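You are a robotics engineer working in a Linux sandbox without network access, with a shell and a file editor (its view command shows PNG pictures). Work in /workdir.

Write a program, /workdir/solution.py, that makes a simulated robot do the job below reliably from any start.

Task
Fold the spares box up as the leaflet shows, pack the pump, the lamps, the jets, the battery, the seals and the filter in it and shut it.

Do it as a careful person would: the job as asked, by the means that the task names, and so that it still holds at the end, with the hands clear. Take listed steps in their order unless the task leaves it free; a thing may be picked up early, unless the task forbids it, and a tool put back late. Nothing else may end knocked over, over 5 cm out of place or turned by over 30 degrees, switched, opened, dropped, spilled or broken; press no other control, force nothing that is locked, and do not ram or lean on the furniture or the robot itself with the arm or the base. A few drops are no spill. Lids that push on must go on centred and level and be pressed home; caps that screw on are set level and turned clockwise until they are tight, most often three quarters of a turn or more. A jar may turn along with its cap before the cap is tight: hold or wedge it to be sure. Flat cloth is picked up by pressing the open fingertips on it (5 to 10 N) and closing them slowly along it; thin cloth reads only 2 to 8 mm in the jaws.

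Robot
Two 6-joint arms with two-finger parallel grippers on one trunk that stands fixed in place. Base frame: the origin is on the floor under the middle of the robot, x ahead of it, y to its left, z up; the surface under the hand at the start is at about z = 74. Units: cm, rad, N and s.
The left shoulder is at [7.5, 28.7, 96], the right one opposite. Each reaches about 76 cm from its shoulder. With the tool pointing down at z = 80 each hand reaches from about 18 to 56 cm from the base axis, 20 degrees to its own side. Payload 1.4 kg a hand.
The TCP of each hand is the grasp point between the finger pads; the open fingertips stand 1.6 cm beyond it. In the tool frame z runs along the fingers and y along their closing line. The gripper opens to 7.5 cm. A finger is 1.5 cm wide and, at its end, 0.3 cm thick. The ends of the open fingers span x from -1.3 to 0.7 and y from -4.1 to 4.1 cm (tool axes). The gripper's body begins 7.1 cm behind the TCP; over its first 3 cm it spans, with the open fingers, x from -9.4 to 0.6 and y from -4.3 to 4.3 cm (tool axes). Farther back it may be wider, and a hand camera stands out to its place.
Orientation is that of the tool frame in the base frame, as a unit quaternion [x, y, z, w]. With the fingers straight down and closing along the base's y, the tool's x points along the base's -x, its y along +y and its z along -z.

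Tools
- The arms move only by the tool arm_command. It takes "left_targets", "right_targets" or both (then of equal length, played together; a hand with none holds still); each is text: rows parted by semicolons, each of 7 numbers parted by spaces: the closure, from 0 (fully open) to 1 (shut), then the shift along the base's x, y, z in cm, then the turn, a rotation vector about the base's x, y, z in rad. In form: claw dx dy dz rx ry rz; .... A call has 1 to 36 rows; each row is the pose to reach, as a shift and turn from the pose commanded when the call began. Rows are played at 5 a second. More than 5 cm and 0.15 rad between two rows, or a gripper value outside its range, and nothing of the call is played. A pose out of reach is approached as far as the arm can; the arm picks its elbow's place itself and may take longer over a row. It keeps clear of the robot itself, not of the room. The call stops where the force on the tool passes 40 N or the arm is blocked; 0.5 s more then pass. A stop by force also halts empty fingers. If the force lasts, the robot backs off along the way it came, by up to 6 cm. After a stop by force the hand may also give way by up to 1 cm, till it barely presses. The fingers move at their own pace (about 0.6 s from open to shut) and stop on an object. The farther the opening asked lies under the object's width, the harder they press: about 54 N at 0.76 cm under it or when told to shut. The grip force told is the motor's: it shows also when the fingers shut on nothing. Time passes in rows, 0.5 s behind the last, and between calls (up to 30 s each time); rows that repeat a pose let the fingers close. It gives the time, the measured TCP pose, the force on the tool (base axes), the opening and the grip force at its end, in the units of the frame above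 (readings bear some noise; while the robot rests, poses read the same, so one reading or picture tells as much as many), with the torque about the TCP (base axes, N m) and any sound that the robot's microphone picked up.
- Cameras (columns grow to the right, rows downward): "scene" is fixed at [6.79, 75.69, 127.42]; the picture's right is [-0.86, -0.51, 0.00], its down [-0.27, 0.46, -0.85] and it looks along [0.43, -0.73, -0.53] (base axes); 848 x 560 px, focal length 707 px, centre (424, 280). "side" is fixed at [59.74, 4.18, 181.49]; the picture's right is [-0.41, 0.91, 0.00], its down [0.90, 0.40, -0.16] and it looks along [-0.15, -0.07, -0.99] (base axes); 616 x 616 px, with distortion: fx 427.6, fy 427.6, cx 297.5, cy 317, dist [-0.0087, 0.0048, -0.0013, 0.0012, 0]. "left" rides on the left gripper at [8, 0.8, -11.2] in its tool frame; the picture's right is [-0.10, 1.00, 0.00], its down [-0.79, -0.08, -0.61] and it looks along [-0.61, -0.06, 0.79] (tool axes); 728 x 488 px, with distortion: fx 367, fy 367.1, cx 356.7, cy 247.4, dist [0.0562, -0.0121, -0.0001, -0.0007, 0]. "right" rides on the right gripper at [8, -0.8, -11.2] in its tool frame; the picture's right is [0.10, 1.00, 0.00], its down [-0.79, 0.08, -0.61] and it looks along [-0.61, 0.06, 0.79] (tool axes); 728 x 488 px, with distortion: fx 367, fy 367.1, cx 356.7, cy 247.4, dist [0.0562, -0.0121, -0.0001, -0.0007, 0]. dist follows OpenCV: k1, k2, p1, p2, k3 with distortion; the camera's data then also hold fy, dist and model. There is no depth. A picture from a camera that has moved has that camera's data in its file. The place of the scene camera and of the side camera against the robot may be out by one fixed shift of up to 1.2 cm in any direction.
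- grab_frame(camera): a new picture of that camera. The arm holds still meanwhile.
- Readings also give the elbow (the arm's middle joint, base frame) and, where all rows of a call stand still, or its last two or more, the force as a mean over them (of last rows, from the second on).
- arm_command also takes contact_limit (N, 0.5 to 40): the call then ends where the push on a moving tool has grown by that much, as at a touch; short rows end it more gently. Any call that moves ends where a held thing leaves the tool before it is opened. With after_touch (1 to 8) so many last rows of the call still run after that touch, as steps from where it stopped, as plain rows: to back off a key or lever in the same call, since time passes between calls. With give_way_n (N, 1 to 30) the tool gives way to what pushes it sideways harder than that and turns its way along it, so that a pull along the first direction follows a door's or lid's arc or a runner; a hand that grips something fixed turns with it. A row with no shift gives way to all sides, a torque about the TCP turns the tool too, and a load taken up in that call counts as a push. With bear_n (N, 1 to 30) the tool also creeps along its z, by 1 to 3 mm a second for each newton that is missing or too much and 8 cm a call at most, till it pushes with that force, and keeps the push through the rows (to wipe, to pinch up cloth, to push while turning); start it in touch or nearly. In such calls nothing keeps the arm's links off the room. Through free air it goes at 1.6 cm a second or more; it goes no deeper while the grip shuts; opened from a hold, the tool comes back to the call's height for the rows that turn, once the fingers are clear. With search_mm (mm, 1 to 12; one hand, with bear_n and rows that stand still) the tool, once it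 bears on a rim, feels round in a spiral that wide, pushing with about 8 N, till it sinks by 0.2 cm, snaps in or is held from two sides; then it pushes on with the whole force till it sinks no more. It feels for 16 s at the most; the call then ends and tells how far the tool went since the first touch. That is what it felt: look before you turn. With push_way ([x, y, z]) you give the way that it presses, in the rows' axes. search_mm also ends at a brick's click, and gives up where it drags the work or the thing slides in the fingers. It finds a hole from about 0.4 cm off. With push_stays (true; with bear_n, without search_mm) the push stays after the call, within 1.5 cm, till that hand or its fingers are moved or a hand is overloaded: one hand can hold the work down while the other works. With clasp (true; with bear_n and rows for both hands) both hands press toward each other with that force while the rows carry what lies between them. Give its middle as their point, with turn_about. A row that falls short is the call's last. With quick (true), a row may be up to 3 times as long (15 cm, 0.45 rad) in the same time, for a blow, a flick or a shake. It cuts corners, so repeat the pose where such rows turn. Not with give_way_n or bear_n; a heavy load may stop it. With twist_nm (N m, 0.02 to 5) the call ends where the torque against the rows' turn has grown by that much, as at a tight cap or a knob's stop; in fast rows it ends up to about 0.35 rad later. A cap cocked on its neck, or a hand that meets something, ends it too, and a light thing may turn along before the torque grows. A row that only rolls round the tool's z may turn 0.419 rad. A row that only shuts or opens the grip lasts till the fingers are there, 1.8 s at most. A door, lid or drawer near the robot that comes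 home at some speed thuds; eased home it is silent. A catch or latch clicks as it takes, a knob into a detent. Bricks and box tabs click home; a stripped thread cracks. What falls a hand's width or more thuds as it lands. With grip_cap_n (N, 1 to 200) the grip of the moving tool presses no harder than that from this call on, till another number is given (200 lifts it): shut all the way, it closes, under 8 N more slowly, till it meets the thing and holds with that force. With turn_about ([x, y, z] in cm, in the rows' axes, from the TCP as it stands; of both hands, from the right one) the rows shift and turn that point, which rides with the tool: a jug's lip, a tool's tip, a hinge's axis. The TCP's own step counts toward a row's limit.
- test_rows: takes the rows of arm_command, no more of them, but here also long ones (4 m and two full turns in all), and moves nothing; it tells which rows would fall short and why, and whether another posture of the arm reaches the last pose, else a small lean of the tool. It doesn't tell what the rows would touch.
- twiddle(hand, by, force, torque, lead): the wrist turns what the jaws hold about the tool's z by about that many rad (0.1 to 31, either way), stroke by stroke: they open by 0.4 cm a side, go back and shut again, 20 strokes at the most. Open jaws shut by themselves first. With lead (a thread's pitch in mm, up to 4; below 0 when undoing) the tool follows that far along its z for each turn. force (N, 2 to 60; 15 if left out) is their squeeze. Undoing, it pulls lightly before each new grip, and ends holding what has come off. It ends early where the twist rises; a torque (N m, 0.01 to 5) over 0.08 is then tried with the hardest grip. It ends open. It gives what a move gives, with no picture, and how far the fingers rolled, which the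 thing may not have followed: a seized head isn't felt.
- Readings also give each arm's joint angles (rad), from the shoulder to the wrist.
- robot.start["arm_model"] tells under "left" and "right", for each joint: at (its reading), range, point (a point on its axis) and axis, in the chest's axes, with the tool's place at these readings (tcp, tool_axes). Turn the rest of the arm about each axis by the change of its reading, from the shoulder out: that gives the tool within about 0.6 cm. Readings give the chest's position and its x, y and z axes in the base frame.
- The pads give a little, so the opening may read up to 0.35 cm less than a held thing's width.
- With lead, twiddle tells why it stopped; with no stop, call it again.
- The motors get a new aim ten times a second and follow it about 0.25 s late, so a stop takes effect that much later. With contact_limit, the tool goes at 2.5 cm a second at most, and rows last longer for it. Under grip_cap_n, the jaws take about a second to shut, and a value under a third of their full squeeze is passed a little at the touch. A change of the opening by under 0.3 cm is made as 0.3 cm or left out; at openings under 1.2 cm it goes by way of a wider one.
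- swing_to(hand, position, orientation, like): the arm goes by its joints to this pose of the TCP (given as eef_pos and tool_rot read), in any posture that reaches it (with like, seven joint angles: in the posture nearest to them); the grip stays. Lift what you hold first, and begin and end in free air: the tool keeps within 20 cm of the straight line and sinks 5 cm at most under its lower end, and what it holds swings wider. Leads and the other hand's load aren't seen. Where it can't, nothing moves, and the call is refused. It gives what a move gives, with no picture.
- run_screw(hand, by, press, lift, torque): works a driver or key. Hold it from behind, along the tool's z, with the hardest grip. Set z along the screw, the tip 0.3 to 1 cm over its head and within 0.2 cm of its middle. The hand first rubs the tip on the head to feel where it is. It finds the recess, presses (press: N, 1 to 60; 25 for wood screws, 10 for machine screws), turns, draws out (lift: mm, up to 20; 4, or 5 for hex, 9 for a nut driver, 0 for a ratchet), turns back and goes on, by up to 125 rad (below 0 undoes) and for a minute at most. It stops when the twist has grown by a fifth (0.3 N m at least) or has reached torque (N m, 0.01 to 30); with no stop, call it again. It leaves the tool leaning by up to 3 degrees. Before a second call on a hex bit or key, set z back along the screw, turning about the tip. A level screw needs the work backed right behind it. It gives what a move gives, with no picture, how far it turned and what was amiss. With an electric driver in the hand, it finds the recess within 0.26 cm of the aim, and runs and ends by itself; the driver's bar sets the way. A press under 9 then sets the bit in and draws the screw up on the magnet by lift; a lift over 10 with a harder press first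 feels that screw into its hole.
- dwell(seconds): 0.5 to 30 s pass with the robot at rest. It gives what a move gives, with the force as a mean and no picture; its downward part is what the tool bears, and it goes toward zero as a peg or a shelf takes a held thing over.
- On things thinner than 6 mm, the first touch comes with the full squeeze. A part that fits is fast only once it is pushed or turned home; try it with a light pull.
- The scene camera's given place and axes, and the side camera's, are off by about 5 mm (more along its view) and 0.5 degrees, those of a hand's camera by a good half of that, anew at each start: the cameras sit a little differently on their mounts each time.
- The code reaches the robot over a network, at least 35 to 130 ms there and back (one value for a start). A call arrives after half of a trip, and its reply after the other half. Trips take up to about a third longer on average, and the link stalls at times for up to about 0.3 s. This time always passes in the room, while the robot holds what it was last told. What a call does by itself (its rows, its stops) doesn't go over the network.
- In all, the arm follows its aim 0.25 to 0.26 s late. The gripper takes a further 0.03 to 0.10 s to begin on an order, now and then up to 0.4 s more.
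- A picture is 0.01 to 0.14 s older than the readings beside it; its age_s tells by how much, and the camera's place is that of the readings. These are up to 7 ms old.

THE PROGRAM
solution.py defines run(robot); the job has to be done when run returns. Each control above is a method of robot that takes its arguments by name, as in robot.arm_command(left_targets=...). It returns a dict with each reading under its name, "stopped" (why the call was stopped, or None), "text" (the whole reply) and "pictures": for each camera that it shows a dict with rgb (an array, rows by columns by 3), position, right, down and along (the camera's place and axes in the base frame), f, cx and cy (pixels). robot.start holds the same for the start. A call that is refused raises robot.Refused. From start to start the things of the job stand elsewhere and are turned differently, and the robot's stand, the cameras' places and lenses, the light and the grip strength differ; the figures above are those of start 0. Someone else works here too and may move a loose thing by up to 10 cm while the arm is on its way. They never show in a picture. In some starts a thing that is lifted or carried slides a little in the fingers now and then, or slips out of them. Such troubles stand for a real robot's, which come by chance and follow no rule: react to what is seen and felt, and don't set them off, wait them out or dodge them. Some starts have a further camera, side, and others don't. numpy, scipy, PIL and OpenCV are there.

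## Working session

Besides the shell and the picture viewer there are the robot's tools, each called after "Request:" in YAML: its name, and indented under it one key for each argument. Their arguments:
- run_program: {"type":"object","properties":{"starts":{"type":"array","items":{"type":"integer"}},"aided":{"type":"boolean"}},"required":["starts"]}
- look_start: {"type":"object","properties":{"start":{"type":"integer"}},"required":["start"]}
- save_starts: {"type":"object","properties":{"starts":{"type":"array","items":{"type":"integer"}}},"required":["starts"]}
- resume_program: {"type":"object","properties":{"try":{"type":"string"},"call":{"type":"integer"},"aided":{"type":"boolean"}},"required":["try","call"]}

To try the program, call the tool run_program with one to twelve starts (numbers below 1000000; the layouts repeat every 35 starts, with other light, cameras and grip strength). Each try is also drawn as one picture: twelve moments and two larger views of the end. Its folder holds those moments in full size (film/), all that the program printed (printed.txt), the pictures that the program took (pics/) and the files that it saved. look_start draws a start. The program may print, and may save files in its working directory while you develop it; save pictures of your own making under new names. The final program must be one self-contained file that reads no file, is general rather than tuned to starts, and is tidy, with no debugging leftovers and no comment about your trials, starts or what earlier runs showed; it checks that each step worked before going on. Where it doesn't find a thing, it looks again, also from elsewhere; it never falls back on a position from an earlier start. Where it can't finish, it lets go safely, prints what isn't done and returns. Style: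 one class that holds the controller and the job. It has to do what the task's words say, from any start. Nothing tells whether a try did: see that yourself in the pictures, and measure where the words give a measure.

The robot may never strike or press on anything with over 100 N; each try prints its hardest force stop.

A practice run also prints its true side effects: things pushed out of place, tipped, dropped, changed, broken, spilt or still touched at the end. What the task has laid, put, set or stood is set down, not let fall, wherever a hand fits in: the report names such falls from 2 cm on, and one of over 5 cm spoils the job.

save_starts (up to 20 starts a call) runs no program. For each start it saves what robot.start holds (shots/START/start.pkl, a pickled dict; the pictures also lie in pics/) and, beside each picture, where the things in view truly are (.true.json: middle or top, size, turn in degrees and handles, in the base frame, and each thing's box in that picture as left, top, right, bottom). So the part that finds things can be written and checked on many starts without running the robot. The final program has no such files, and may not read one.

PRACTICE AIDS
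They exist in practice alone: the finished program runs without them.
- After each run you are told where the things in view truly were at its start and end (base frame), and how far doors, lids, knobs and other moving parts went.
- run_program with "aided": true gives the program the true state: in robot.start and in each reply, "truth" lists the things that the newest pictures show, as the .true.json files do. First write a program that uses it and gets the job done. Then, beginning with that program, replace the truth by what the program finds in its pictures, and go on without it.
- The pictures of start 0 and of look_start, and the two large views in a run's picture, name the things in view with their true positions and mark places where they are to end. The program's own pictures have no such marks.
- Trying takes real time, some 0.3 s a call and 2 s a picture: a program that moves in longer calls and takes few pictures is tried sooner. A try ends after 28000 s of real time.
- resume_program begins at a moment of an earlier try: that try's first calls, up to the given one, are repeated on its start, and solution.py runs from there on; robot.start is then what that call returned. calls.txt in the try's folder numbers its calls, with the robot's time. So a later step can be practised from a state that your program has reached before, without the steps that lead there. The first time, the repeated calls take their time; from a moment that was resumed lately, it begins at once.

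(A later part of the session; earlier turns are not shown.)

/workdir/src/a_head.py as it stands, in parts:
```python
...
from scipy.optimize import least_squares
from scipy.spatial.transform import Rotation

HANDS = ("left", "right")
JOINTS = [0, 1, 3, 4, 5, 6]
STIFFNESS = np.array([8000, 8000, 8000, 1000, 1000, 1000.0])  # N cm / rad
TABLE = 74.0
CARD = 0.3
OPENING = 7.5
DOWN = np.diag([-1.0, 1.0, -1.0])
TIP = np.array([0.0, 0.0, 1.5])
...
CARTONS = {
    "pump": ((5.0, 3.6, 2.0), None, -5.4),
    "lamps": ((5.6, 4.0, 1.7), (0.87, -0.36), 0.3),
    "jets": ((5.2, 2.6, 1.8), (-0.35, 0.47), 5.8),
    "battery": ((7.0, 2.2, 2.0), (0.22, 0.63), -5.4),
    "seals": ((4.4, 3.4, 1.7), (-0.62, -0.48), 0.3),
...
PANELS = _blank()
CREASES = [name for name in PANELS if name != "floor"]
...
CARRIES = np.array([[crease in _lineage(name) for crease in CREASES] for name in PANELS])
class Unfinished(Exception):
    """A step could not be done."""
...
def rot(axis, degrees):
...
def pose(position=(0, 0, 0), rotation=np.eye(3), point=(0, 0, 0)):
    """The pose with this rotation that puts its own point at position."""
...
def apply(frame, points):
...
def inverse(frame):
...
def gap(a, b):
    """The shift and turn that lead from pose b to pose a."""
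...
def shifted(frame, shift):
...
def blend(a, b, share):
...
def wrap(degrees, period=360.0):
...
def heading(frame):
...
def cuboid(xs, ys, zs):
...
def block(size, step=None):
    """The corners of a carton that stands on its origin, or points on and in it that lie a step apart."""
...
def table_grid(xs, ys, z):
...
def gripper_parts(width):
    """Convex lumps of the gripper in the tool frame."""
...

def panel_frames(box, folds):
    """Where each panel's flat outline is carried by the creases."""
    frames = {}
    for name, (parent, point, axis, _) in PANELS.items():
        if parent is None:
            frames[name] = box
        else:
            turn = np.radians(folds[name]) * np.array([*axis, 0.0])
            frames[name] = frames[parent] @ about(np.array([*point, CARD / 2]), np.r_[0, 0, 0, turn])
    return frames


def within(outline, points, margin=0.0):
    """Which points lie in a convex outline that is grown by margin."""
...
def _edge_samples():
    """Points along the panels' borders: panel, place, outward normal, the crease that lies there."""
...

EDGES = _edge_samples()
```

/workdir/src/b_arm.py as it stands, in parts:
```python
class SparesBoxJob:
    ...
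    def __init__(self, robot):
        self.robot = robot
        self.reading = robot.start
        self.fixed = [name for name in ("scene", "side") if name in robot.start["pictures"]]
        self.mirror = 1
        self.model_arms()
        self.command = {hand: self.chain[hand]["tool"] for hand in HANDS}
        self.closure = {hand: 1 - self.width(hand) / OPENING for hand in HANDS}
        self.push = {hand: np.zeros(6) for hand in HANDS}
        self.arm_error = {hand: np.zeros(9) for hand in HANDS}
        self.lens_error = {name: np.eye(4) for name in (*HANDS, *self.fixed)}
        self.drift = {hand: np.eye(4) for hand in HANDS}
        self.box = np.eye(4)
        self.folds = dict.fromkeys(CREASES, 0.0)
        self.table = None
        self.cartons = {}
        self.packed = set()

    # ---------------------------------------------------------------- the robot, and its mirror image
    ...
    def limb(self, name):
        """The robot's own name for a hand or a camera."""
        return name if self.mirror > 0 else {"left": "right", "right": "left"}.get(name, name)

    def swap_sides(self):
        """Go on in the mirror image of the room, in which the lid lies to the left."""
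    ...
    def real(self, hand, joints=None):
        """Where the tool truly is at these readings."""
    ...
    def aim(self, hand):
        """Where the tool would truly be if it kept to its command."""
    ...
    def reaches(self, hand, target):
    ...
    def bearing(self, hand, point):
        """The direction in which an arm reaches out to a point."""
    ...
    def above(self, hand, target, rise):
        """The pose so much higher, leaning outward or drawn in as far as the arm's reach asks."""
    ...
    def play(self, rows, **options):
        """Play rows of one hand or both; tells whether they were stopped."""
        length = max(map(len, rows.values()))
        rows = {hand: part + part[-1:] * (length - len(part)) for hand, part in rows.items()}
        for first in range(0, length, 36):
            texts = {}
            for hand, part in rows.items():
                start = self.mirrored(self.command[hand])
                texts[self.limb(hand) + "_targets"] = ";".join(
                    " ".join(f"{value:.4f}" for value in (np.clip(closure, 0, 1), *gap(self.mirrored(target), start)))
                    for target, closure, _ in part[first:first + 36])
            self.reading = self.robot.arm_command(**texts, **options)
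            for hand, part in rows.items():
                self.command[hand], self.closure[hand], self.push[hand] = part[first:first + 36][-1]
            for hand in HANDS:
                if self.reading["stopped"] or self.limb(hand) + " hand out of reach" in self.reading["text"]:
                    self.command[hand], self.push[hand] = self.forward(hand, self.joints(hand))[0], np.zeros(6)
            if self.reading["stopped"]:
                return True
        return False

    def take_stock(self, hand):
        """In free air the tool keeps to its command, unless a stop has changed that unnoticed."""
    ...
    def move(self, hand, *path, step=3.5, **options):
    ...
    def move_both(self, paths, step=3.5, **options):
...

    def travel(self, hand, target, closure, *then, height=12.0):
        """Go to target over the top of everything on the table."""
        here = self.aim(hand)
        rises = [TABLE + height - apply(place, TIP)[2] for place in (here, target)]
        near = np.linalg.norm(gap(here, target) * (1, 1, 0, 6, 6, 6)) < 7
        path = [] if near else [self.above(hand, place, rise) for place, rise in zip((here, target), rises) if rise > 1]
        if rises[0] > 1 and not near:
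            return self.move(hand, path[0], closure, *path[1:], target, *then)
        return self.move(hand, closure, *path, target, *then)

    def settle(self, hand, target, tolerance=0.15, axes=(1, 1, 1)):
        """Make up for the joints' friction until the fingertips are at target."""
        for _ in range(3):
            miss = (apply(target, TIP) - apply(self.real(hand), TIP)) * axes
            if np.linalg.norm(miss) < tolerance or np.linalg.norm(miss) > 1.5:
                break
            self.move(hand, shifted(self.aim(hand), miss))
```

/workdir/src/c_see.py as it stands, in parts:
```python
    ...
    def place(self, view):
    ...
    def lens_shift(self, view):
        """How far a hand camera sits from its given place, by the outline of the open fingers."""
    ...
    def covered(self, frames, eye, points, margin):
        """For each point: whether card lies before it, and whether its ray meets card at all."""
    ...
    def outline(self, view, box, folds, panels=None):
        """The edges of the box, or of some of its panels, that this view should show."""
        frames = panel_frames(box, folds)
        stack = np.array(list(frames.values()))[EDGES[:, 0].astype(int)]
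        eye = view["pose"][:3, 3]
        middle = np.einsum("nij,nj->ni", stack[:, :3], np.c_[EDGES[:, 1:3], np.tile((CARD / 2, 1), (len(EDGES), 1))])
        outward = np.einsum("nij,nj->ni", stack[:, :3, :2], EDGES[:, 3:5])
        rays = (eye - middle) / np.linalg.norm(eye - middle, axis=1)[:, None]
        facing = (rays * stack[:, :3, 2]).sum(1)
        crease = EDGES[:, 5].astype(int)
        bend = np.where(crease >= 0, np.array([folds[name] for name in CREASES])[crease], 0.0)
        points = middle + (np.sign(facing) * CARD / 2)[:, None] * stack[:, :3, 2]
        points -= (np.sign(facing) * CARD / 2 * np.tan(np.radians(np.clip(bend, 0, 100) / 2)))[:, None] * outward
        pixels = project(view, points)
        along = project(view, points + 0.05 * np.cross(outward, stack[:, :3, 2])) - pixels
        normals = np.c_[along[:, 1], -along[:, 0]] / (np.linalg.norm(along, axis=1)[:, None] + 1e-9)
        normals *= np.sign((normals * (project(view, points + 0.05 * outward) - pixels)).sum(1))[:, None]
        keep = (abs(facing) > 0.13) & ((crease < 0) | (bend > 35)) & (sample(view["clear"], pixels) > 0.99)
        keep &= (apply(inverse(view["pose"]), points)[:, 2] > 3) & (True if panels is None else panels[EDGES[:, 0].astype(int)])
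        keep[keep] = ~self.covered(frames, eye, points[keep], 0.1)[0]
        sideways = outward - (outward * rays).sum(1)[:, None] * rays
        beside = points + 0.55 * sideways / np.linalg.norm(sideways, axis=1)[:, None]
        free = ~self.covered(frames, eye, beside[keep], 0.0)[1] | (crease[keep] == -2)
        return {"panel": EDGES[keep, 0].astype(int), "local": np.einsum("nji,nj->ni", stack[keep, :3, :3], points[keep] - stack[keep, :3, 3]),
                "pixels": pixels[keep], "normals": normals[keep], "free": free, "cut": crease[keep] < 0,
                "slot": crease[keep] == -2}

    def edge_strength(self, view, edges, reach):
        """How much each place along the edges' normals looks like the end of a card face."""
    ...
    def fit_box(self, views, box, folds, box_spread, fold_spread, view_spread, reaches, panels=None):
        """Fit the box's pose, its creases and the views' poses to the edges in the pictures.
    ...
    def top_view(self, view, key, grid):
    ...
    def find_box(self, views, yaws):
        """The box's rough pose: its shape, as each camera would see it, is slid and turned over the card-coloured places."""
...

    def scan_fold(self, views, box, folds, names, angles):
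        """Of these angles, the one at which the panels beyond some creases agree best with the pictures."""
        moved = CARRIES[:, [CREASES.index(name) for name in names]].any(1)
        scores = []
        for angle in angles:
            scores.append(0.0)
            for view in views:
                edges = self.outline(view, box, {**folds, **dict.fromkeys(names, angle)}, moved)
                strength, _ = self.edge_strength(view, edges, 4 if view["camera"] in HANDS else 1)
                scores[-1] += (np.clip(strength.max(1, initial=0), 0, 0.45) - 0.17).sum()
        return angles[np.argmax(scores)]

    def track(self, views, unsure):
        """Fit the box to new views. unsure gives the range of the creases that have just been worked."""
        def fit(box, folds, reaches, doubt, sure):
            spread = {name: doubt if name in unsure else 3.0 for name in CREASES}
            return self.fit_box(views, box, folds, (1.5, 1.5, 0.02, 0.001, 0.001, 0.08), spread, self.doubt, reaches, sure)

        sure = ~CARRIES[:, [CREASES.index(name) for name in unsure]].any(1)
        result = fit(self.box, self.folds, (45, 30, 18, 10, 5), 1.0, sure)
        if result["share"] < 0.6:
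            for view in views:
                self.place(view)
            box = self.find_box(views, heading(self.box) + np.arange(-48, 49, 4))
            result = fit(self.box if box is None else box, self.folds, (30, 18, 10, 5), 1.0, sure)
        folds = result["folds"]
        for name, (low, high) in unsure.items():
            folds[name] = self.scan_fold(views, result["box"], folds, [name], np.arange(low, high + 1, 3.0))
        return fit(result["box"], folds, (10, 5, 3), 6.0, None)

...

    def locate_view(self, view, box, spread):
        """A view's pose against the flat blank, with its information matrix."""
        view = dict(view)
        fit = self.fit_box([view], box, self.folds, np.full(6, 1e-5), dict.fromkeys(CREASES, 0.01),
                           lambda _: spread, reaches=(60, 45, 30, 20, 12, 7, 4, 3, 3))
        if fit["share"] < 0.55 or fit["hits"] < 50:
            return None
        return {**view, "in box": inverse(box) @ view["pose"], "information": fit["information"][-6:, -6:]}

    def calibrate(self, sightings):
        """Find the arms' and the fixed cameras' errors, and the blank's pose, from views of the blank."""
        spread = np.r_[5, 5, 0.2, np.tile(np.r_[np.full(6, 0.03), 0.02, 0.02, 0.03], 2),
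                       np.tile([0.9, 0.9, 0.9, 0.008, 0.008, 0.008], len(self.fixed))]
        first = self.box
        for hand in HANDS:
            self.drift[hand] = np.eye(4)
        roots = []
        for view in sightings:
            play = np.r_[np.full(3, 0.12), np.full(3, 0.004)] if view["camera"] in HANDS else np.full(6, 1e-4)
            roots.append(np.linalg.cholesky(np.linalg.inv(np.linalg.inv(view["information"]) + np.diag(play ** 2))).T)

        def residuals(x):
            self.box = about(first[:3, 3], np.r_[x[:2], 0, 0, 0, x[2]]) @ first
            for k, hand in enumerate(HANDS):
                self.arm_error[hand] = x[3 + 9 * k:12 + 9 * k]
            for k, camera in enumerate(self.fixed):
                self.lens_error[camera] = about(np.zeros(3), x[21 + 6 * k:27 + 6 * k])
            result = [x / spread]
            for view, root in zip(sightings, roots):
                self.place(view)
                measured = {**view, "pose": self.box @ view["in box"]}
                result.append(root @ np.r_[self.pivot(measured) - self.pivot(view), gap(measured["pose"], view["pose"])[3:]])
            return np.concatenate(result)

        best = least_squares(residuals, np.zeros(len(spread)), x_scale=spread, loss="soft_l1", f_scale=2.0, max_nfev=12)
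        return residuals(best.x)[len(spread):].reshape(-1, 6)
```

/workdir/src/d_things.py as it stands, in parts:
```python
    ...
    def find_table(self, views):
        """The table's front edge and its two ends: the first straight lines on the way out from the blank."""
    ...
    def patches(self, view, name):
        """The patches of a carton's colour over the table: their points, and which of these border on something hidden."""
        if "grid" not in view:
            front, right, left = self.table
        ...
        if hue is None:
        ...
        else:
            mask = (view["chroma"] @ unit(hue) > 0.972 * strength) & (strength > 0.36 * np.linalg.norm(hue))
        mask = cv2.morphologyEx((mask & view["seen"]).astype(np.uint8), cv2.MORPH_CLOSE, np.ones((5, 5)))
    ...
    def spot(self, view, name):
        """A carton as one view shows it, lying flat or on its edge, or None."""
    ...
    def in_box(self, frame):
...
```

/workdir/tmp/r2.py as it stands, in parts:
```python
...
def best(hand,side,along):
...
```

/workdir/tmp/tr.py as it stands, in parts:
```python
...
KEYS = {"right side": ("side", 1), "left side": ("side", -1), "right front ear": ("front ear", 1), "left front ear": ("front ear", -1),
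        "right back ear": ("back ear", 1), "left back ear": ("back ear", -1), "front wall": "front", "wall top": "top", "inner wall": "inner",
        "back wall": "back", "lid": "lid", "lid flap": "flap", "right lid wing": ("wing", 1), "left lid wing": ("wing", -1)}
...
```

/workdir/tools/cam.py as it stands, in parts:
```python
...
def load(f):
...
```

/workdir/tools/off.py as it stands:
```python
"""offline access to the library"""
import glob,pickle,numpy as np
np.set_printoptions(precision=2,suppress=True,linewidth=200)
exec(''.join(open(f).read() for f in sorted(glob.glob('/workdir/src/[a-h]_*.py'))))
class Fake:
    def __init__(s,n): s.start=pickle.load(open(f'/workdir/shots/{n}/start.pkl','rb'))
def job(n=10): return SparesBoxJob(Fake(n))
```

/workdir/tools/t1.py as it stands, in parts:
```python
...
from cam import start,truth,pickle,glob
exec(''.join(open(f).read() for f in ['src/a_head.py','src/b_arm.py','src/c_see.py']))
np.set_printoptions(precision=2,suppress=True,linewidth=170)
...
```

```bash
cd /workdir; python3 - <<'E'
p='src/c_see.py';t=open(p).read()
t=t.replace('''        points = middle + (np.sign(facing) * CARD / 2)[:, None] * stack[:, :3, 2]
''','''        lit = (crease == -1) & ((rays * outward).sum(1) > 0) & (outward[:, 2] > 0.5)
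        points = middle + (np.sign(facing) * np.where(lit, -LIT, 1) * CARD / 2)[:, None] * stack[:, :3, 2]
''')
t=t.replace('''        keep[keep] = ~self.covered(frames, eye, points[keep], 0.1)[0]''','''        keep[keep] = ~self.covered(frames, eye, (points + lit[:, None] * 0.25 * outward)[keep], 0.1)[0]''')
t=t.replace('''    def scan_fold(self, views, box, folds, names, angles):
        """Of these angles, the one at which the panels beyond some creases agree best with the pictures."""
        moved = CARRIES[:, [CREASES.index(name) for name in names]].any(1)
        scores = []
        for angle in angles:
            scores.append(0.0)
            for view in views:
                edges = self.outline(view, box, {**folds, **dict.fromkeys(names, angle)}, moved)''','''    def scan_fold(self, views, box, folds, name):
        """The angle of a crease at which the panels beyond it agree best with the pictures."""
        angles = np.arange(0, 124, 3.0)
        scores = -0.02 * abs(angles - folds[name])
        for k, angle in enumerate(angles):
            for view in views:
                edges = self.outline(view, box, {**folds, name: angle}, CARRIES[:, CREASES.index(name)])''').replace('scores[-1] +=','scores[k] +=')
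t=t.replace('''        for name, (low, high) in unsure.items():
            folds[name] = self.scan_fold(views, result["box"], folds, [name], np.arange(low, high + 1, 3.0))''','''        for name in unsure:
            folds[name] = self.scan_fold(views, result["box"], folds, name)''').replace("unsure gives the range of the creases","unsure names the creases")
open(p,'w').write(t)
E
cat > tmp/tr3.py <<'E'
import sys,time;sys.path.insert(0,'tools')
import off
from off import *
exec(open('tmp/tr.py').read().split('rng=')[0].split('from off import *')[1])
D=[]
for run in '041 046 052 055 059 066 074'.split():
    for sh in pickle.load(open(glob.glob(f'runs/{run}*/shots.pkl')[0],'rb')):
        if sh['camera']=='scene':continue
        s=job(10);chain=s.chain;s.__dict__.update(sh['state']);s.chain=chain
        v=s.view(sh['camera'],sh['picture'])
        b=sh['truth']['spares box'];tb=s.bias@pose((*b['centre'][:2],TABLE),rot('z',b['yaw']))
        tf={**s.folds,**{KEYS[k[11:]]:t['now'] for k,t in sh['truth'].items() if 'now' in t}}
        D.append((s,v,tb,tf,[k for k in CREASES if abs(tf[k]-s.folds[k])>6 and k[0] in('side','wing','f') and k!='front']))
for LIT in (-1,0,0.5,1):
    off.LIT=LIT;E=[];S=[]
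    for s,v,tb,tf,un in D:
        s.box,s.folds=tb,dict(tf);s.place(v);r=s.track([v],un);S.append((r['share'],np.linalg.norm(gap(r['box'],tb)[:2])))
        E+=[(tf[k],r['folds'][k]-tf[k]) for k in un]
    E=np.array(E);print(LIT,np.mean(S,0),[(m.sum(),E[m,1].mean().round(1),E[m,1].std().round(1)) for m in (E[:,0]<30,(E[:,0]>30)&(E[:,0]<65),E[:,0]>65)])
E
python3 tmp/tr3.py | sed 's/np.float64//g;s/np.int64//g'
```

```text
-1 [0.82 0.28] [((12), (-1.7), (1.6)), ((8), (-2.7), (0.6)), ((8), (-3.4), (16.4))]
0 [0.83 0.28] [((12), (-1.8), (1.2)), ((8), (-1.0), (0.4)), ((8), (-2.2), (16.7))]
0.5 [0.82 0.28] [((12), (-1.4), (1.3)), ((8), (-0.1), (0.5)), ((8), (-1.9), (16.7))]
1 [0.83 0.28] [((12), (-1.2), (1.7)), ((8), (0.9), (0.6)), ((8), (-3.7), (16.1))]
```

```bash
cd /workdir; python3 - <<'E'
p='src/c_see.py';t=open(p).read()
t=t.replace('np.where(lit, -LIT, 1)','np.where(lit, -0.5, 1)')
a=t.index('    def scan_fold');b=t.index('    def locate_view')
t=t[:a]+'''    def scan_folds(self, views, box, folds, name):
        """The angles of a crease, and of the creases that go with it, that agree best with the pictures."""
        coarse = np.arange(0, 97, 6.0)
        options = {"front": [{"front": a, "top": b, "inner": b} for a in coarse for b in coarse],
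                   "back": [{"back": a, "lid": b} for a in coarse for b in coarse]}
        options = options.get(name, [{name: a} for a in np.arange(0, 124, 3.0)])
        moved = CARRIES[:, CREASES.index(name)]
        scores = np.array([-0.02 * sum(abs(angle - folds[key]) for key, angle in option.items()) for option in options])

        def parts(option, wanted):
            return {key: frame for (key, frame), taken in zip(panel_frames(box, {**folds, **option}).items(), wanted) if taken}

        for view in views:
            eye = view["pose"][:3, 3]
            crease = apply(parts({}, moved)[name], (*PANELS[name][1], 0))
            span = np.linspace(-24, 24, 61)
            points = table_grid(span, span, 0).reshape(-1, 3) @ view["pose"][:3, :3].T + crease
            tint, seen = self.top_view(view, "tint", points)
            seen &= ~self.covered(parts({}, ~moved), eye, points, 0.3)[1]
            points, votes = points[seen], 0.3 * np.clip((tint[seen] - 0.27) / 0.12, -1, 1)
            scores += [votes[self.covered(parts(option, moved), eye, points, 0.0)[1]].sum() for option in options]
        for k in np.argsort(-scores)[:45]:
            for view in views:
                edges = self.outline(view, box, {**folds, **options[k]}, moved)
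                strength, _ = self.edge_strength(view, edges, 4 if view["camera"] in HANDS else 1)
                scores[k] += 100 + (np.clip(strength.max(1, initial=0), 0, 0.45) - 0.17).sum()
        return options[scores.argmax()]

    def track(self, views, unsure):
        """Fit the box to new views. unsure names the creases that have just been worked."""
        def doubt(view):
            return np.repeat((0.3, 0.01) if view["camera"] in HANDS else (0.03, 0.0004), 3)

        def fit(box, folds, reaches, loose, panels):
            spread = {name: 6.0 if name in loose else 3.0 for name in CREASES}
            return self.fit_box(views, box, folds, (1.5, 1.5, 0.02, 0.001, 0.001, 0.08), spread, doubt, reaches, panels)

        sure = ~CARRIES[:, [CREASES.index(name) for name in unsure]].any(1)
        result = fit(self.box, self.folds, (45, 30, 18, 10, 5), (), sure)
        if result["share"] < 0.5:
            poses = [view["pose"] for view in views]
            for view in views:
                self.place(view)
            box = self.find_box(views, heading(self.box) + np.arange(-48, 49, 4))
            second = result if box is None else fit(box, self.folds, (30, 18, 10, 5), (), sure)
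            if second["hits"] > result["hits"]:
                result = second
            else:
                for view, frame in zip(views, poses):
                    view["pose"] = frame
        folds, loose = result["folds"], {}
        for name in unsure:
            loose.update(self.scan_folds(views, result["box"], {**folds, **loose}, name))
        return fit(result["box"], {**folds, **loose}, (18, 10, 5, 3) if len(loose) > len(unsure) else (10, 5, 3), loose, None)

    def look(self, hand, *unsure):
        """Measure the box, its creases, and where this hand truly is beside it."""
        self.take_stock(hand)
        for attempt in range(3):
            self.drift[hand] = np.eye(4)
            views = [self.view(camera) for camera in (hand, *self.fixed[:attempt + 1])]
            told = views[0]["pose"]
            fit = self.track(views, unsure)
            if fit["share"] > 0.35 and fit["hits"] > 40:
                self.box, self.folds = pose((*fit["box"][:2, 3], TABLE), rot("z", heading(fit["box"]))), fit["folds"]
                self.drift[hand] = views[0]["pose"] @ inverse(told)
                return views
            self.move(hand, self.above(hand, self.aim(hand), 8) if attempt == 0 else self.overlook(hand))
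        raise Unfinished("the box can't be made out")

    def overlook(self, hand):
        """A pose from which a hand's camera sees all of the box."""
        way = 1 if hand == "right" else -1
        return pose((np.clip(self.box[0, 3] - 2, 34, 40), -14 * way + 6, TABLE + 25), rot("z", 55 * way) @ DOWN)

'''+t[b:]
a=t.index('    def locate_view');b=t.index('    def calibrate')
t=t[:a]+'''    def locate_view(self, view):
        """A view's pose against the flat blank, with its information matrix, or None."""
        for search in (False, True):
            box = self.find_box([view], heading(self.box) + np.arange(-12, 13, 3)) if search else self.box
            if box is not None:
                moved = dict(view)
                fit = self.fit_box([moved], box, self.folds, np.full(6, 1e-5), dict.fromkeys(CREASES, 0.01),
                                   lambda _: np.repeat((1.5, 0.06), 3), (60, 45, 30, 20, 12, 7, 4, 3, 3))
                if fit["share"] > 0.6 and fit["hits"] > 50:
                    return {**moved, "in box": inverse(box) @ moved["pose"], "information": fit["information"][-6:, -6:]}
        return None

'''+t[b:]
t=t.replace('''        return residuals(best.x)[len(spread):].reshape(-1, 6)
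''','''        return residuals(best.x)[len(spread):].reshape(-1, 6)

    def survey_poses(self, hand):
        """Poses of many kinds from which a hand's camera sees the blank and the table beside it."""
        way = 1 if hand == "right" else -1
        middle = np.clip(apply(self.box, (-3, 5, 0)), (34, -5, TABLE), (39, 5, TABLE))
        stances = [(0, -8, 18, 0, 0), (0, -8, 12, 40, 0), (2, -2, 9, 90, 0), (8, -5, 9, 80, 25), (-3, -3, 9, 50, 25),
                   (-2, -5, 9, 0, 0), (0, -18, 9, 90, 0), (12, -26, 14, 50, 25), (2, -38, 16, 55, 0)]
        poses = [pose(middle + (x, way * y, z), rot("z", way * turn) @ rot("y", -lean) @ DOWN) for x, y, z, turn, lean in stances]
        return [target for target in poses if self.reaches(hand, target)]

    def find_blank(self):
        self.move_both({hand: [0, self.home(hand)] for hand in HANDS})
        for hand in (None, *HANDS):
            if hand:
                self.move(hand, self.overlook(hand))
            box = self.find_box([self.view(camera) for camera in (*HANDS, *self.fixed)], np.arange(0, 360, 4))
            if hand:
                self.park(hand)
            if box is not None:
                self.box = box
                return
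        raise Unfinished("the blank isn't to be seen")

    def survey(self):
        """Find the blank, the table and the cartons, and set the arms and cameras right by the blank."""
        self.find_blank()
        if abs(heading(self.box)) > 90:
            self.swap_sides()
        for _ in range(3):
            views = [self.view(camera) for camera in (*self.fixed, *HANDS)]
            first = self.locate_view(views[0])
            for hand in HANDS:
                for target in self.survey_poses(hand):
                    self.move(hand, target)
                    views.append(self.view(hand))
                self.park(hand)
                shifts = [self.lens_shift(view) for view in views if view["camera"] == hand]
                self.lens_error[hand] = pose(np.median(shifts, 0))
            last = self.locate_view(self.view("scene"))
            if first and last and np.linalg.norm(apply(last["in box"] @ inverse(first["in box"]), (0, 0, 0))) < 1.0:
                sightings = [sighting for sighting in map(self.locate_view, views) if sighting]
                if all(sum(sighting["camera"] == hand for sighting in sightings) >= 4 for hand in HANDS):
                    break
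            self.find_blank()
        else:
            raise Unfinished("the blank can't be measured")
        self.calibrate(sightings)
        for view in views:
            self.place(view)
        self.table = self.find_table(views)
        self.note_cartons(views)
''')
open(p,'w').write(t)

p='src/b_arm.py';t=open(p).read()
a=t.index('    def travel(');b=t.index('    def settle')
t=t[:a]+'''    def obstacles(self, but=None):
        """Points on the box and on the cartons."""
        points = [apply(frame, FACES[name]) for name, frame in panel_frames(self.box, self.folds).items()]
        return np.vstack(points + [apply(carton["pose"], block(carton["size"], 0.8))
                                   for name, carton in self.cartons.items() if name != but])

    def travel(self, hand, target, closure, *then, lowest=8.0):
        """Go to target over the top of everything on the way."""
        here = self.aim(hand)
        if np.linalg.norm(gap(here, target) * (1, 1, 0, 6, 6, 6)) < 3:
            return self.move(hand, closure, target, *then)
        start, end, points = apply(here, TIP), apply(target, TIP), self.obstacles()
        way = (end - start)[:2]
        share = np.clip((points - start)[:, :2] @ way / (way @ way + 1e-6), 0, 1)
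        near = np.linalg.norm((points - start)[:, :2] - share[:, None] * way, axis=1) < 13
        level = max(TABLE + lowest, points[near, 2].max(initial=0) + 3.0)
        out, over = ([self.above(hand, place, level - tip[2])] * 2 if tip[2] < level - 0.5 else []
                     for place, tip in ((here, start), (target, end)))
        return self.move(hand, *out, closure, *over, target, *then)

    def home(self, hand):
        return pose((26, 30 if hand == "left" else -30, TABLE + 28), DOWN)

    def park(self, hand):
        self.travel(hand, self.home(hand), 0, lowest=12)
        self.take_stock(hand)

'''+t[b:]
t=t.replace('''            self.reading = self.robot.arm_command(**texts, **options)
''','''            self.reading = self.robot.arm_command(**texts, **options)
            self.clicks += self.reading["text"].count("click")
''').replace('''        self.packed = set()
''','''        self.clicks = 0
''')
open(p,'w').write(t)

p='src/a_head.py';t=open(p).read()
t=t.replace('''EDGES = _edge_samples()
''','''def _face_samples(outline):
    low, high = np.min(outline, 0), np.max(outline, 0)
    points = cuboid(*(np.linspace(a, b, 2 + int(b - a)) for a, b in zip(low, high)), (CARD / 2,))
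    return points[within(outline, points, 0.2)]


EDGES = _edge_samples()
FACES = {name: _face_samples(panel[3]) for name, panel in PANELS.items()}
''')
t=t.replace('from scipy.spatial.transform','from scipy.spatial import ConvexHull\nfrom scipy.spatial.transform')
t=t.replace('''def panel_frames(box, folds):''','''def clearance(tool, width, points):
    """About how far the gripper stays from the nearest of these points."""
    local = apply(inverse(tool), points)
    local = local[np.linalg.norm(local, axis=1) < 23]
    planes = [ConvexHull(part).equations for part in gripper_parts(width)]
    return min((local @ plane[:, :3].T + plane[:, 3]).max(1).min(initial=10.0) for plane in planes)


def panel_frames(box, folds):''')
open(p,'w').write(t)

p='src/d_things.py';t=open(p).read()
t=t.replace('(strength > 0.36 * np.linalg.norm(hue))','(strength > 0.38 * np.linalg.norm(hue) - 0.06)')
t+='''
    def note_cartons(self, views, names=CARTONS):
        """Take over where these views show the cartons; tells which were seen."""
        seen = set()
        for name in names:
            found = [(carton["misfit"] + np.linalg.norm(gap(view["pose"], carton["pose"])[:3]) / 300, carton)
                     for view in views for carton in [self.spot(view, name)] if carton]
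            if found:
                doubt, carton = min(found, key=lambda entry: entry[0])
                if doubt < 0.65:
                    self.cartons[name] = carton
                    seen.add(name)
        return seen

    def search(self, name):
        """Look for a carton with the fixed cameras, then with each hand's from several places."""
        for hand in HANDS:
            self.park(hand)
        if self.note_cartons([self.view(camera) for camera in (*self.fixed, *HANDS)], [name]):
            return
        last = self.cartons[name]["pose"][1, 3] if name in self.cartons else 0
        for hand in HANDS if last > 0 else HANDS[::-1]:
            way = 1 if hand == "left" else -1
            for x, y, turn, lean in ((36, 46, 0, 0), (54, 44, 0, 25), (54, 20, -10, 30), (36, 16, -30, 0), (40, 34, -80, 0)):
                self.travel(hand, pose((x, way * y, TABLE + 22), rot("z", way * turn) @ rot("y", -lean) @ DOWN), 0)
                if self.note_cartons([self.view(hand)], [name]):
                    return self.park(hand)
            self.park(hand)
        raise Unfinished(f"the {name} isn't to be seen")
'''
open(p,'w').write(t)
E
cat > src/f_pack.py <<'E'

    # ---------------------------------------------------------------- moving the cartons

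    def grips(self, size, rough):
        """Ways to take a carton, in its own frame, the easiest first: (tool pose, span between the fingers)."""
        options = []
        for lean, height in ((0, 0.6), (10, 0.6), (20, 0.7), (30, 0.7), (39, 0.8), (46, 0.9), (51, 1.1)):
            for turn in (0, 180, 90, 270):
                deep, wide = size[:2] if turn % 180 == 0 else size[1::-1]
                for skew in (0, 12, -12, 25, -25, 38, -38) if rough and lean > 35 else (0,):
                    span = wide * np.cos(np.radians(skew)) + min(deep, 4) * abs(np.sin(np.radians(skew)))
                    for back in (0, deep / 5, deep / 2.7) if rough and lean > 35 else (0,):
                        frame = rot("z", turn + skew)
                        grip = pose(frame @ (-back, 0, height), frame @ rot("y", -lean) @ DOWN, TIP)
                        if span < 6.1:
                            options.append((0.03 * lean + 0.05 * abs(skew) + back + 0.7 * (turn % 180 > 0), grip, span))
        return [option[1:] for option in sorted(options, key=lambda option: option[0])]

    def is_free(self, name, place, margin):
        """Whether a carton at this pose keeps a margin from the others."""
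        points = apply(place, block(self.cartons[name]["size"], 0.8))
        return not any((abs(apply(inverse(other["pose"]), points)[:, :2]) < np.array(other["size"][:2]) / 2 + margin).all(1).any()
                       for key, other in self.cartons.items() if key != name)

    def box_places(self, name, hand):
        """Poses for a carton in the box, its own place first: the left hand fills the back row, the right the front."""
        length, width, _ = self.cartons[name]["size"]
        own = np.array([CARTONS[name][2], 6.7 - length / 2 if hand == "left" else length / 2 - 6.2, CARD])
        spots = cuboid(np.linspace(width / 2 - 7.4, 7.4 - width / 2, 9), np.linspace(length / 2 - 6.2, 6.7 - length / 2, 5), (CARD,))
        places = [self.box @ pose(spot, rot("z", 90)) for spot in (own, *sorted(spots, key=lambda s: np.linalg.norm(s - own)))]
        places = [place for place in places if self.is_free(name, place, 0.3)][:8]
        return lambda grip: [place @ pose(rotation=rot("z", turn)) for place in places for turn in (0, 180)]

    def table_places(self, name, hand):
        """Poses for a carton on the table, aside from the work and handy for its arm."""
        front, right, left = self.table
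        spots = cuboid(np.arange(max(front + 6, 27), 62, 2), np.arange(right + 5, left - 4.9, 1.5), (TABLE,))
        spots = spots[~self.in_the_way(spots, 4.0) & (abs(spots[:, 1]) > 30)]
        for key, other in self.cartons.items():
            spots = spots[(np.linalg.norm(spots - other["pose"][:3, 3], axis=1) > 7.5) | (key == name)]
        reach = np.linalg.norm((spots - self.chain[hand]["points"][0])[:, :2], axis=1)
        cost = np.maximum(reach - 42, 0) + 0.25 * np.linalg.norm(spots - self.cartons[name]["pose"][:3, 3], axis=1)
        spots = spots[np.argsort(cost)][reach[np.argsort(cost)] < 56][:60:3]
        return lambda grip: [pose(spot, rot("z", self.bearing(hand, spot) + turn + 180 - heading(grip)))
                             for turn in (0, 40, -40) for spot in spots]

    def in_the_way(self, points, margin):
        """Which points lie where the blank and the hands beside it will be."""
        room = [(-18.5, -26.5), (18.5, -26.5), (18.5, 38.0), (-18.5, 38.0)]
        stands = [self.station(low, high) for low, high in ((0, 41), (self.table[0] + 12, 47))]
        way = [blend(self.box, stands[0], share) for share in np.linspace(0, 1, 6)]
        return np.any([within(room, apply(inverse(frame), points), margin) for frame in way + stands], 0)

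    def plan_move(self, name, into_box):
        """A hand, a grip, its span and opening, and a goal for a carton; None if there is none."""
        carton, points = self.cartons[name], self.obstacles(name)
        points = points[points[:, 2] > TABLE + 0.45]
        distances = {hand: np.linalg.norm((carton["pose"][:3, 3] - self.chain[hand]["points"][0])[:2]) for hand in HANDS}
        for hand in sorted(HANDS, key=distances.get):
            places = (self.box_places if into_box else self.table_places)(name, hand)
            for grip, span in self.grips(carton["size"], not into_box) if distances[hand] < 75 else ():
                pick = carton["pose"] @ grip
                if np.linalg.norm((apply(pick, (0, 0, -22)) - self.chain[hand]["points"][0])[:2]) > 58 or not self.reaches(hand, pick):
                    continue
                opening = next((w for w in np.minimum(span + np.array([3, 2, 1.2]), OPENING) if clearance(pick, w, points) > 0.3), None)
                for goal in places(grip) if opening else ():
                    if clearance(goal @ grip, span + 0.8, points) > 0.15 and self.reaches(hand, goal @ grip):
                        return {"hand": hand, "grip": grip, "span": span, "opening": opening, "goal": goal}
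        return None

    def close_in(self, name, into_box):
        """Go over a carton and look at it until it lies as the plan takes it to."""
        for _ in range(6):
            plan = (into_box and self.plan_move(name, True)) or self.plan_move(name, False)
            if plan is None:
                raise Unfinished(f"there is no way to take the {name}")
            hand, before = plan["hand"], self.cartons[name]
            self.make_way(hand)
            self.travel(hand, self.above(hand, before["pose"] @ plan["grip"], 8), 0)
            self.take_stock(hand)
            if not self.note_cartons([self.view(hand)], [name]):
                self.search(name)
                continue
            carton = self.cartons[name]
            turn = wrap(heading(carton["pose"]) - heading(before["pose"]), 180)
            carton["pose"] = pose(carton["pose"][:3, 3], rot("z", heading(before["pose"]) + turn))
            if (abs(turn) < 10 and np.linalg.norm(gap(carton["pose"], before["pose"])[:3]) < 1.5 and carton["size"] == before["size"]
                    and self.reaches(hand, carton["pose"] @ plan["grip"])):
                return plan
        raise Unfinished(f"the {name} can't be made out")

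    def make_way(self, hand):
        """Send the other hand home."""
        other = HANDS[hand == "left"]
        if np.linalg.norm(gap(self.aim(other), self.home(other))[:3]) > 3:
            self.park(other)

    def move_carton(self, name, into_box):
        """Carry a carton into the box, or else to a handy place on the table, and see where it lies then."""
        plan = self.close_in(name, into_box)
        hand, grip, goal = plan["hand"], plan["grip"], plan["goal"]
        pick = self.cartons[name]["pose"] @ grip
        self.move(hand, 1 - plan["opening"] / OPENING, self.above(hand, pick, 5), self.above(hand, pick, 2.2), step=2)
        self.settle(hand, self.above(hand, pick, 2.2))
        self.move(hand, shifted(self.aim(hand), gap(pick, self.real(hand))[:3] * (0, 0, 0)) @ inverse(self.above(hand, pick, 2.2)) @ pick, step=1.2)
        self.move(hand, 1, grip_cap_n=30)
        carton = self.cartons.pop(name)
        if self.carry_carton(hand, goal @ grip):
            carton["pose"] = goal
        self.cartons[name] = carton
        self.move(hand, 1 - (max(self.width(hand), 1.5) + 1.0) / OPENING)
        self.move(hand, self.above(hand, self.aim(hand), max(2, TABLE + 10 - apply(self.aim(hand), TIP)[2])))
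        self.move(hand, 0)
        if not self.note_cartons([self.view(hand)], [name]):
            self.search(name)

    def carry_carton(self, hand, put):
        """Set what a hand holds down at put; tells whether it stayed in the fingers."""
        def holds():
            return self.width(hand) > 1.0

        boxed = self.in_box(put)
        hover = self.above(hand, put, 8.5 if boxed else 3)
        for _ in range(3):
            if not holds() or not self.travel(hand, hover, 1, lowest=5):
                break
        if holds() and boxed:
            before = self.box
            self.look(hand)
            put = self.box @ inverse(before) @ put
            self.move(hand, self.above(hand, put, 8.5), self.above(hand, put, 2.6), step=2)
        if not holds():
            return False
        self.settle(hand, self.above(hand, put, 2.6))
        self.move(hand, shifted(self.aim(hand) @ inverse(self.above(hand, put, 2.6)) @ put, (0, 0, -0.3)), step=1)
        return holds()

    def clear_table(self):
        """Set aside the cartons that lie where the folding will go on."""
        for name in CARTONS:
            if name not in self.cartons:
                self.search(name)
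        for _ in range(14):
            names = [name for name, carton in self.cartons.items()
                     if self.in_the_way(apply(carton["pose"], block(carton["size"])), 0.0).any()]
            if not names:
                return
            self.move_carton(next((name for name in names if self.plan_move(name, False)), names[0]), False)
        raise Unfinished("the cartons stay in the way")

    def pack(self, name):
        for _ in range(6):
            self.move_carton(name, True)
            if self.in_box(self.cartons[name]["pose"]):
                return
        raise Unfinished(f"the {name} doesn't get into the box")
E
python3 - <<'E'
p='/workdir/src/f_pack.py';t=open(p).read()
t=t.replace('''        self.move(hand, 1 - plan["opening"] / OPENING, self.above(hand, pick, 5), self.above(hand, pick, 2.2), step=2)
        self.settle(hand, self.above(hand, pick, 2.2))
        self.move(hand, shifted(self.aim(hand), gap(pick, self.real(hand))[:3] * (0, 0, 0)) @ inverse(self.above(hand, pick, 2.2)) @ pick, step=1.2)
''','''        self.move(hand, 1 - plan["opening"] / OPENING, self.above(hand, pick, 5), self.above(hand, pick, 2.2), step=2)
        self.lower(hand, pick, 2.2)
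''').replace('''        self.settle(hand, self.above(hand, put, 2.6))
        self.move(hand, shifted(self.aim(hand) @ inverse(self.above(hand, put, 2.6)) @ put, (0, 0, -0.3)), step=1)
''','''        self.lower(hand, shifted(put, (0, 0, -0.3)), 2.9)
''').replace('''    def make_way(self, hand):
        """Send the other hand home."""
        other = HANDS[hand == "left"]
        if np.linalg.norm(gap(self.aim(other), self.home(other))[:3]) > 3:
            self.park(other)

''','').replace('self.make_way(hand)','self.park(OTHER[hand])')
open(p,'w').write(t)
p='/workdir/src/b_arm.py';t=open(p).read()
t=t.replace('''        self.travel(hand, self.home(hand), 0, lowest=12)
        self.take_stock(hand)
''','''        if np.linalg.norm(gap(self.aim(hand), self.home(hand))[:3]) > 3:
            self.travel(hand, self.home(hand), 0, lowest=12)
            self.take_stock(hand)
''').replace('''{"left": "right", "right": "left"}.get(name, name)''','OTHER.get(name, name)')
t+='''
    def lower(self, hand, target, height):
        """Come to rest right over target, then go straight down to it."""
        over = self.above(hand, target, height)
        self.settle(hand, over, axes=(1, 1, 0))
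        return self.move(hand, shifted(target, gap(self.aim(hand), over)[:3] * (1, 1, 0)), step=1.2)
'''
open(p,'w').write(t)
p='/workdir/src/a_head.py';t=open(p).read()
t=t.replace('''JOINTS = [''','''OTHER = {"left": "right", "right": "left"}
JOINTS = [''')
open(p,'w').write(t)
E
```

```text
(no output)
```

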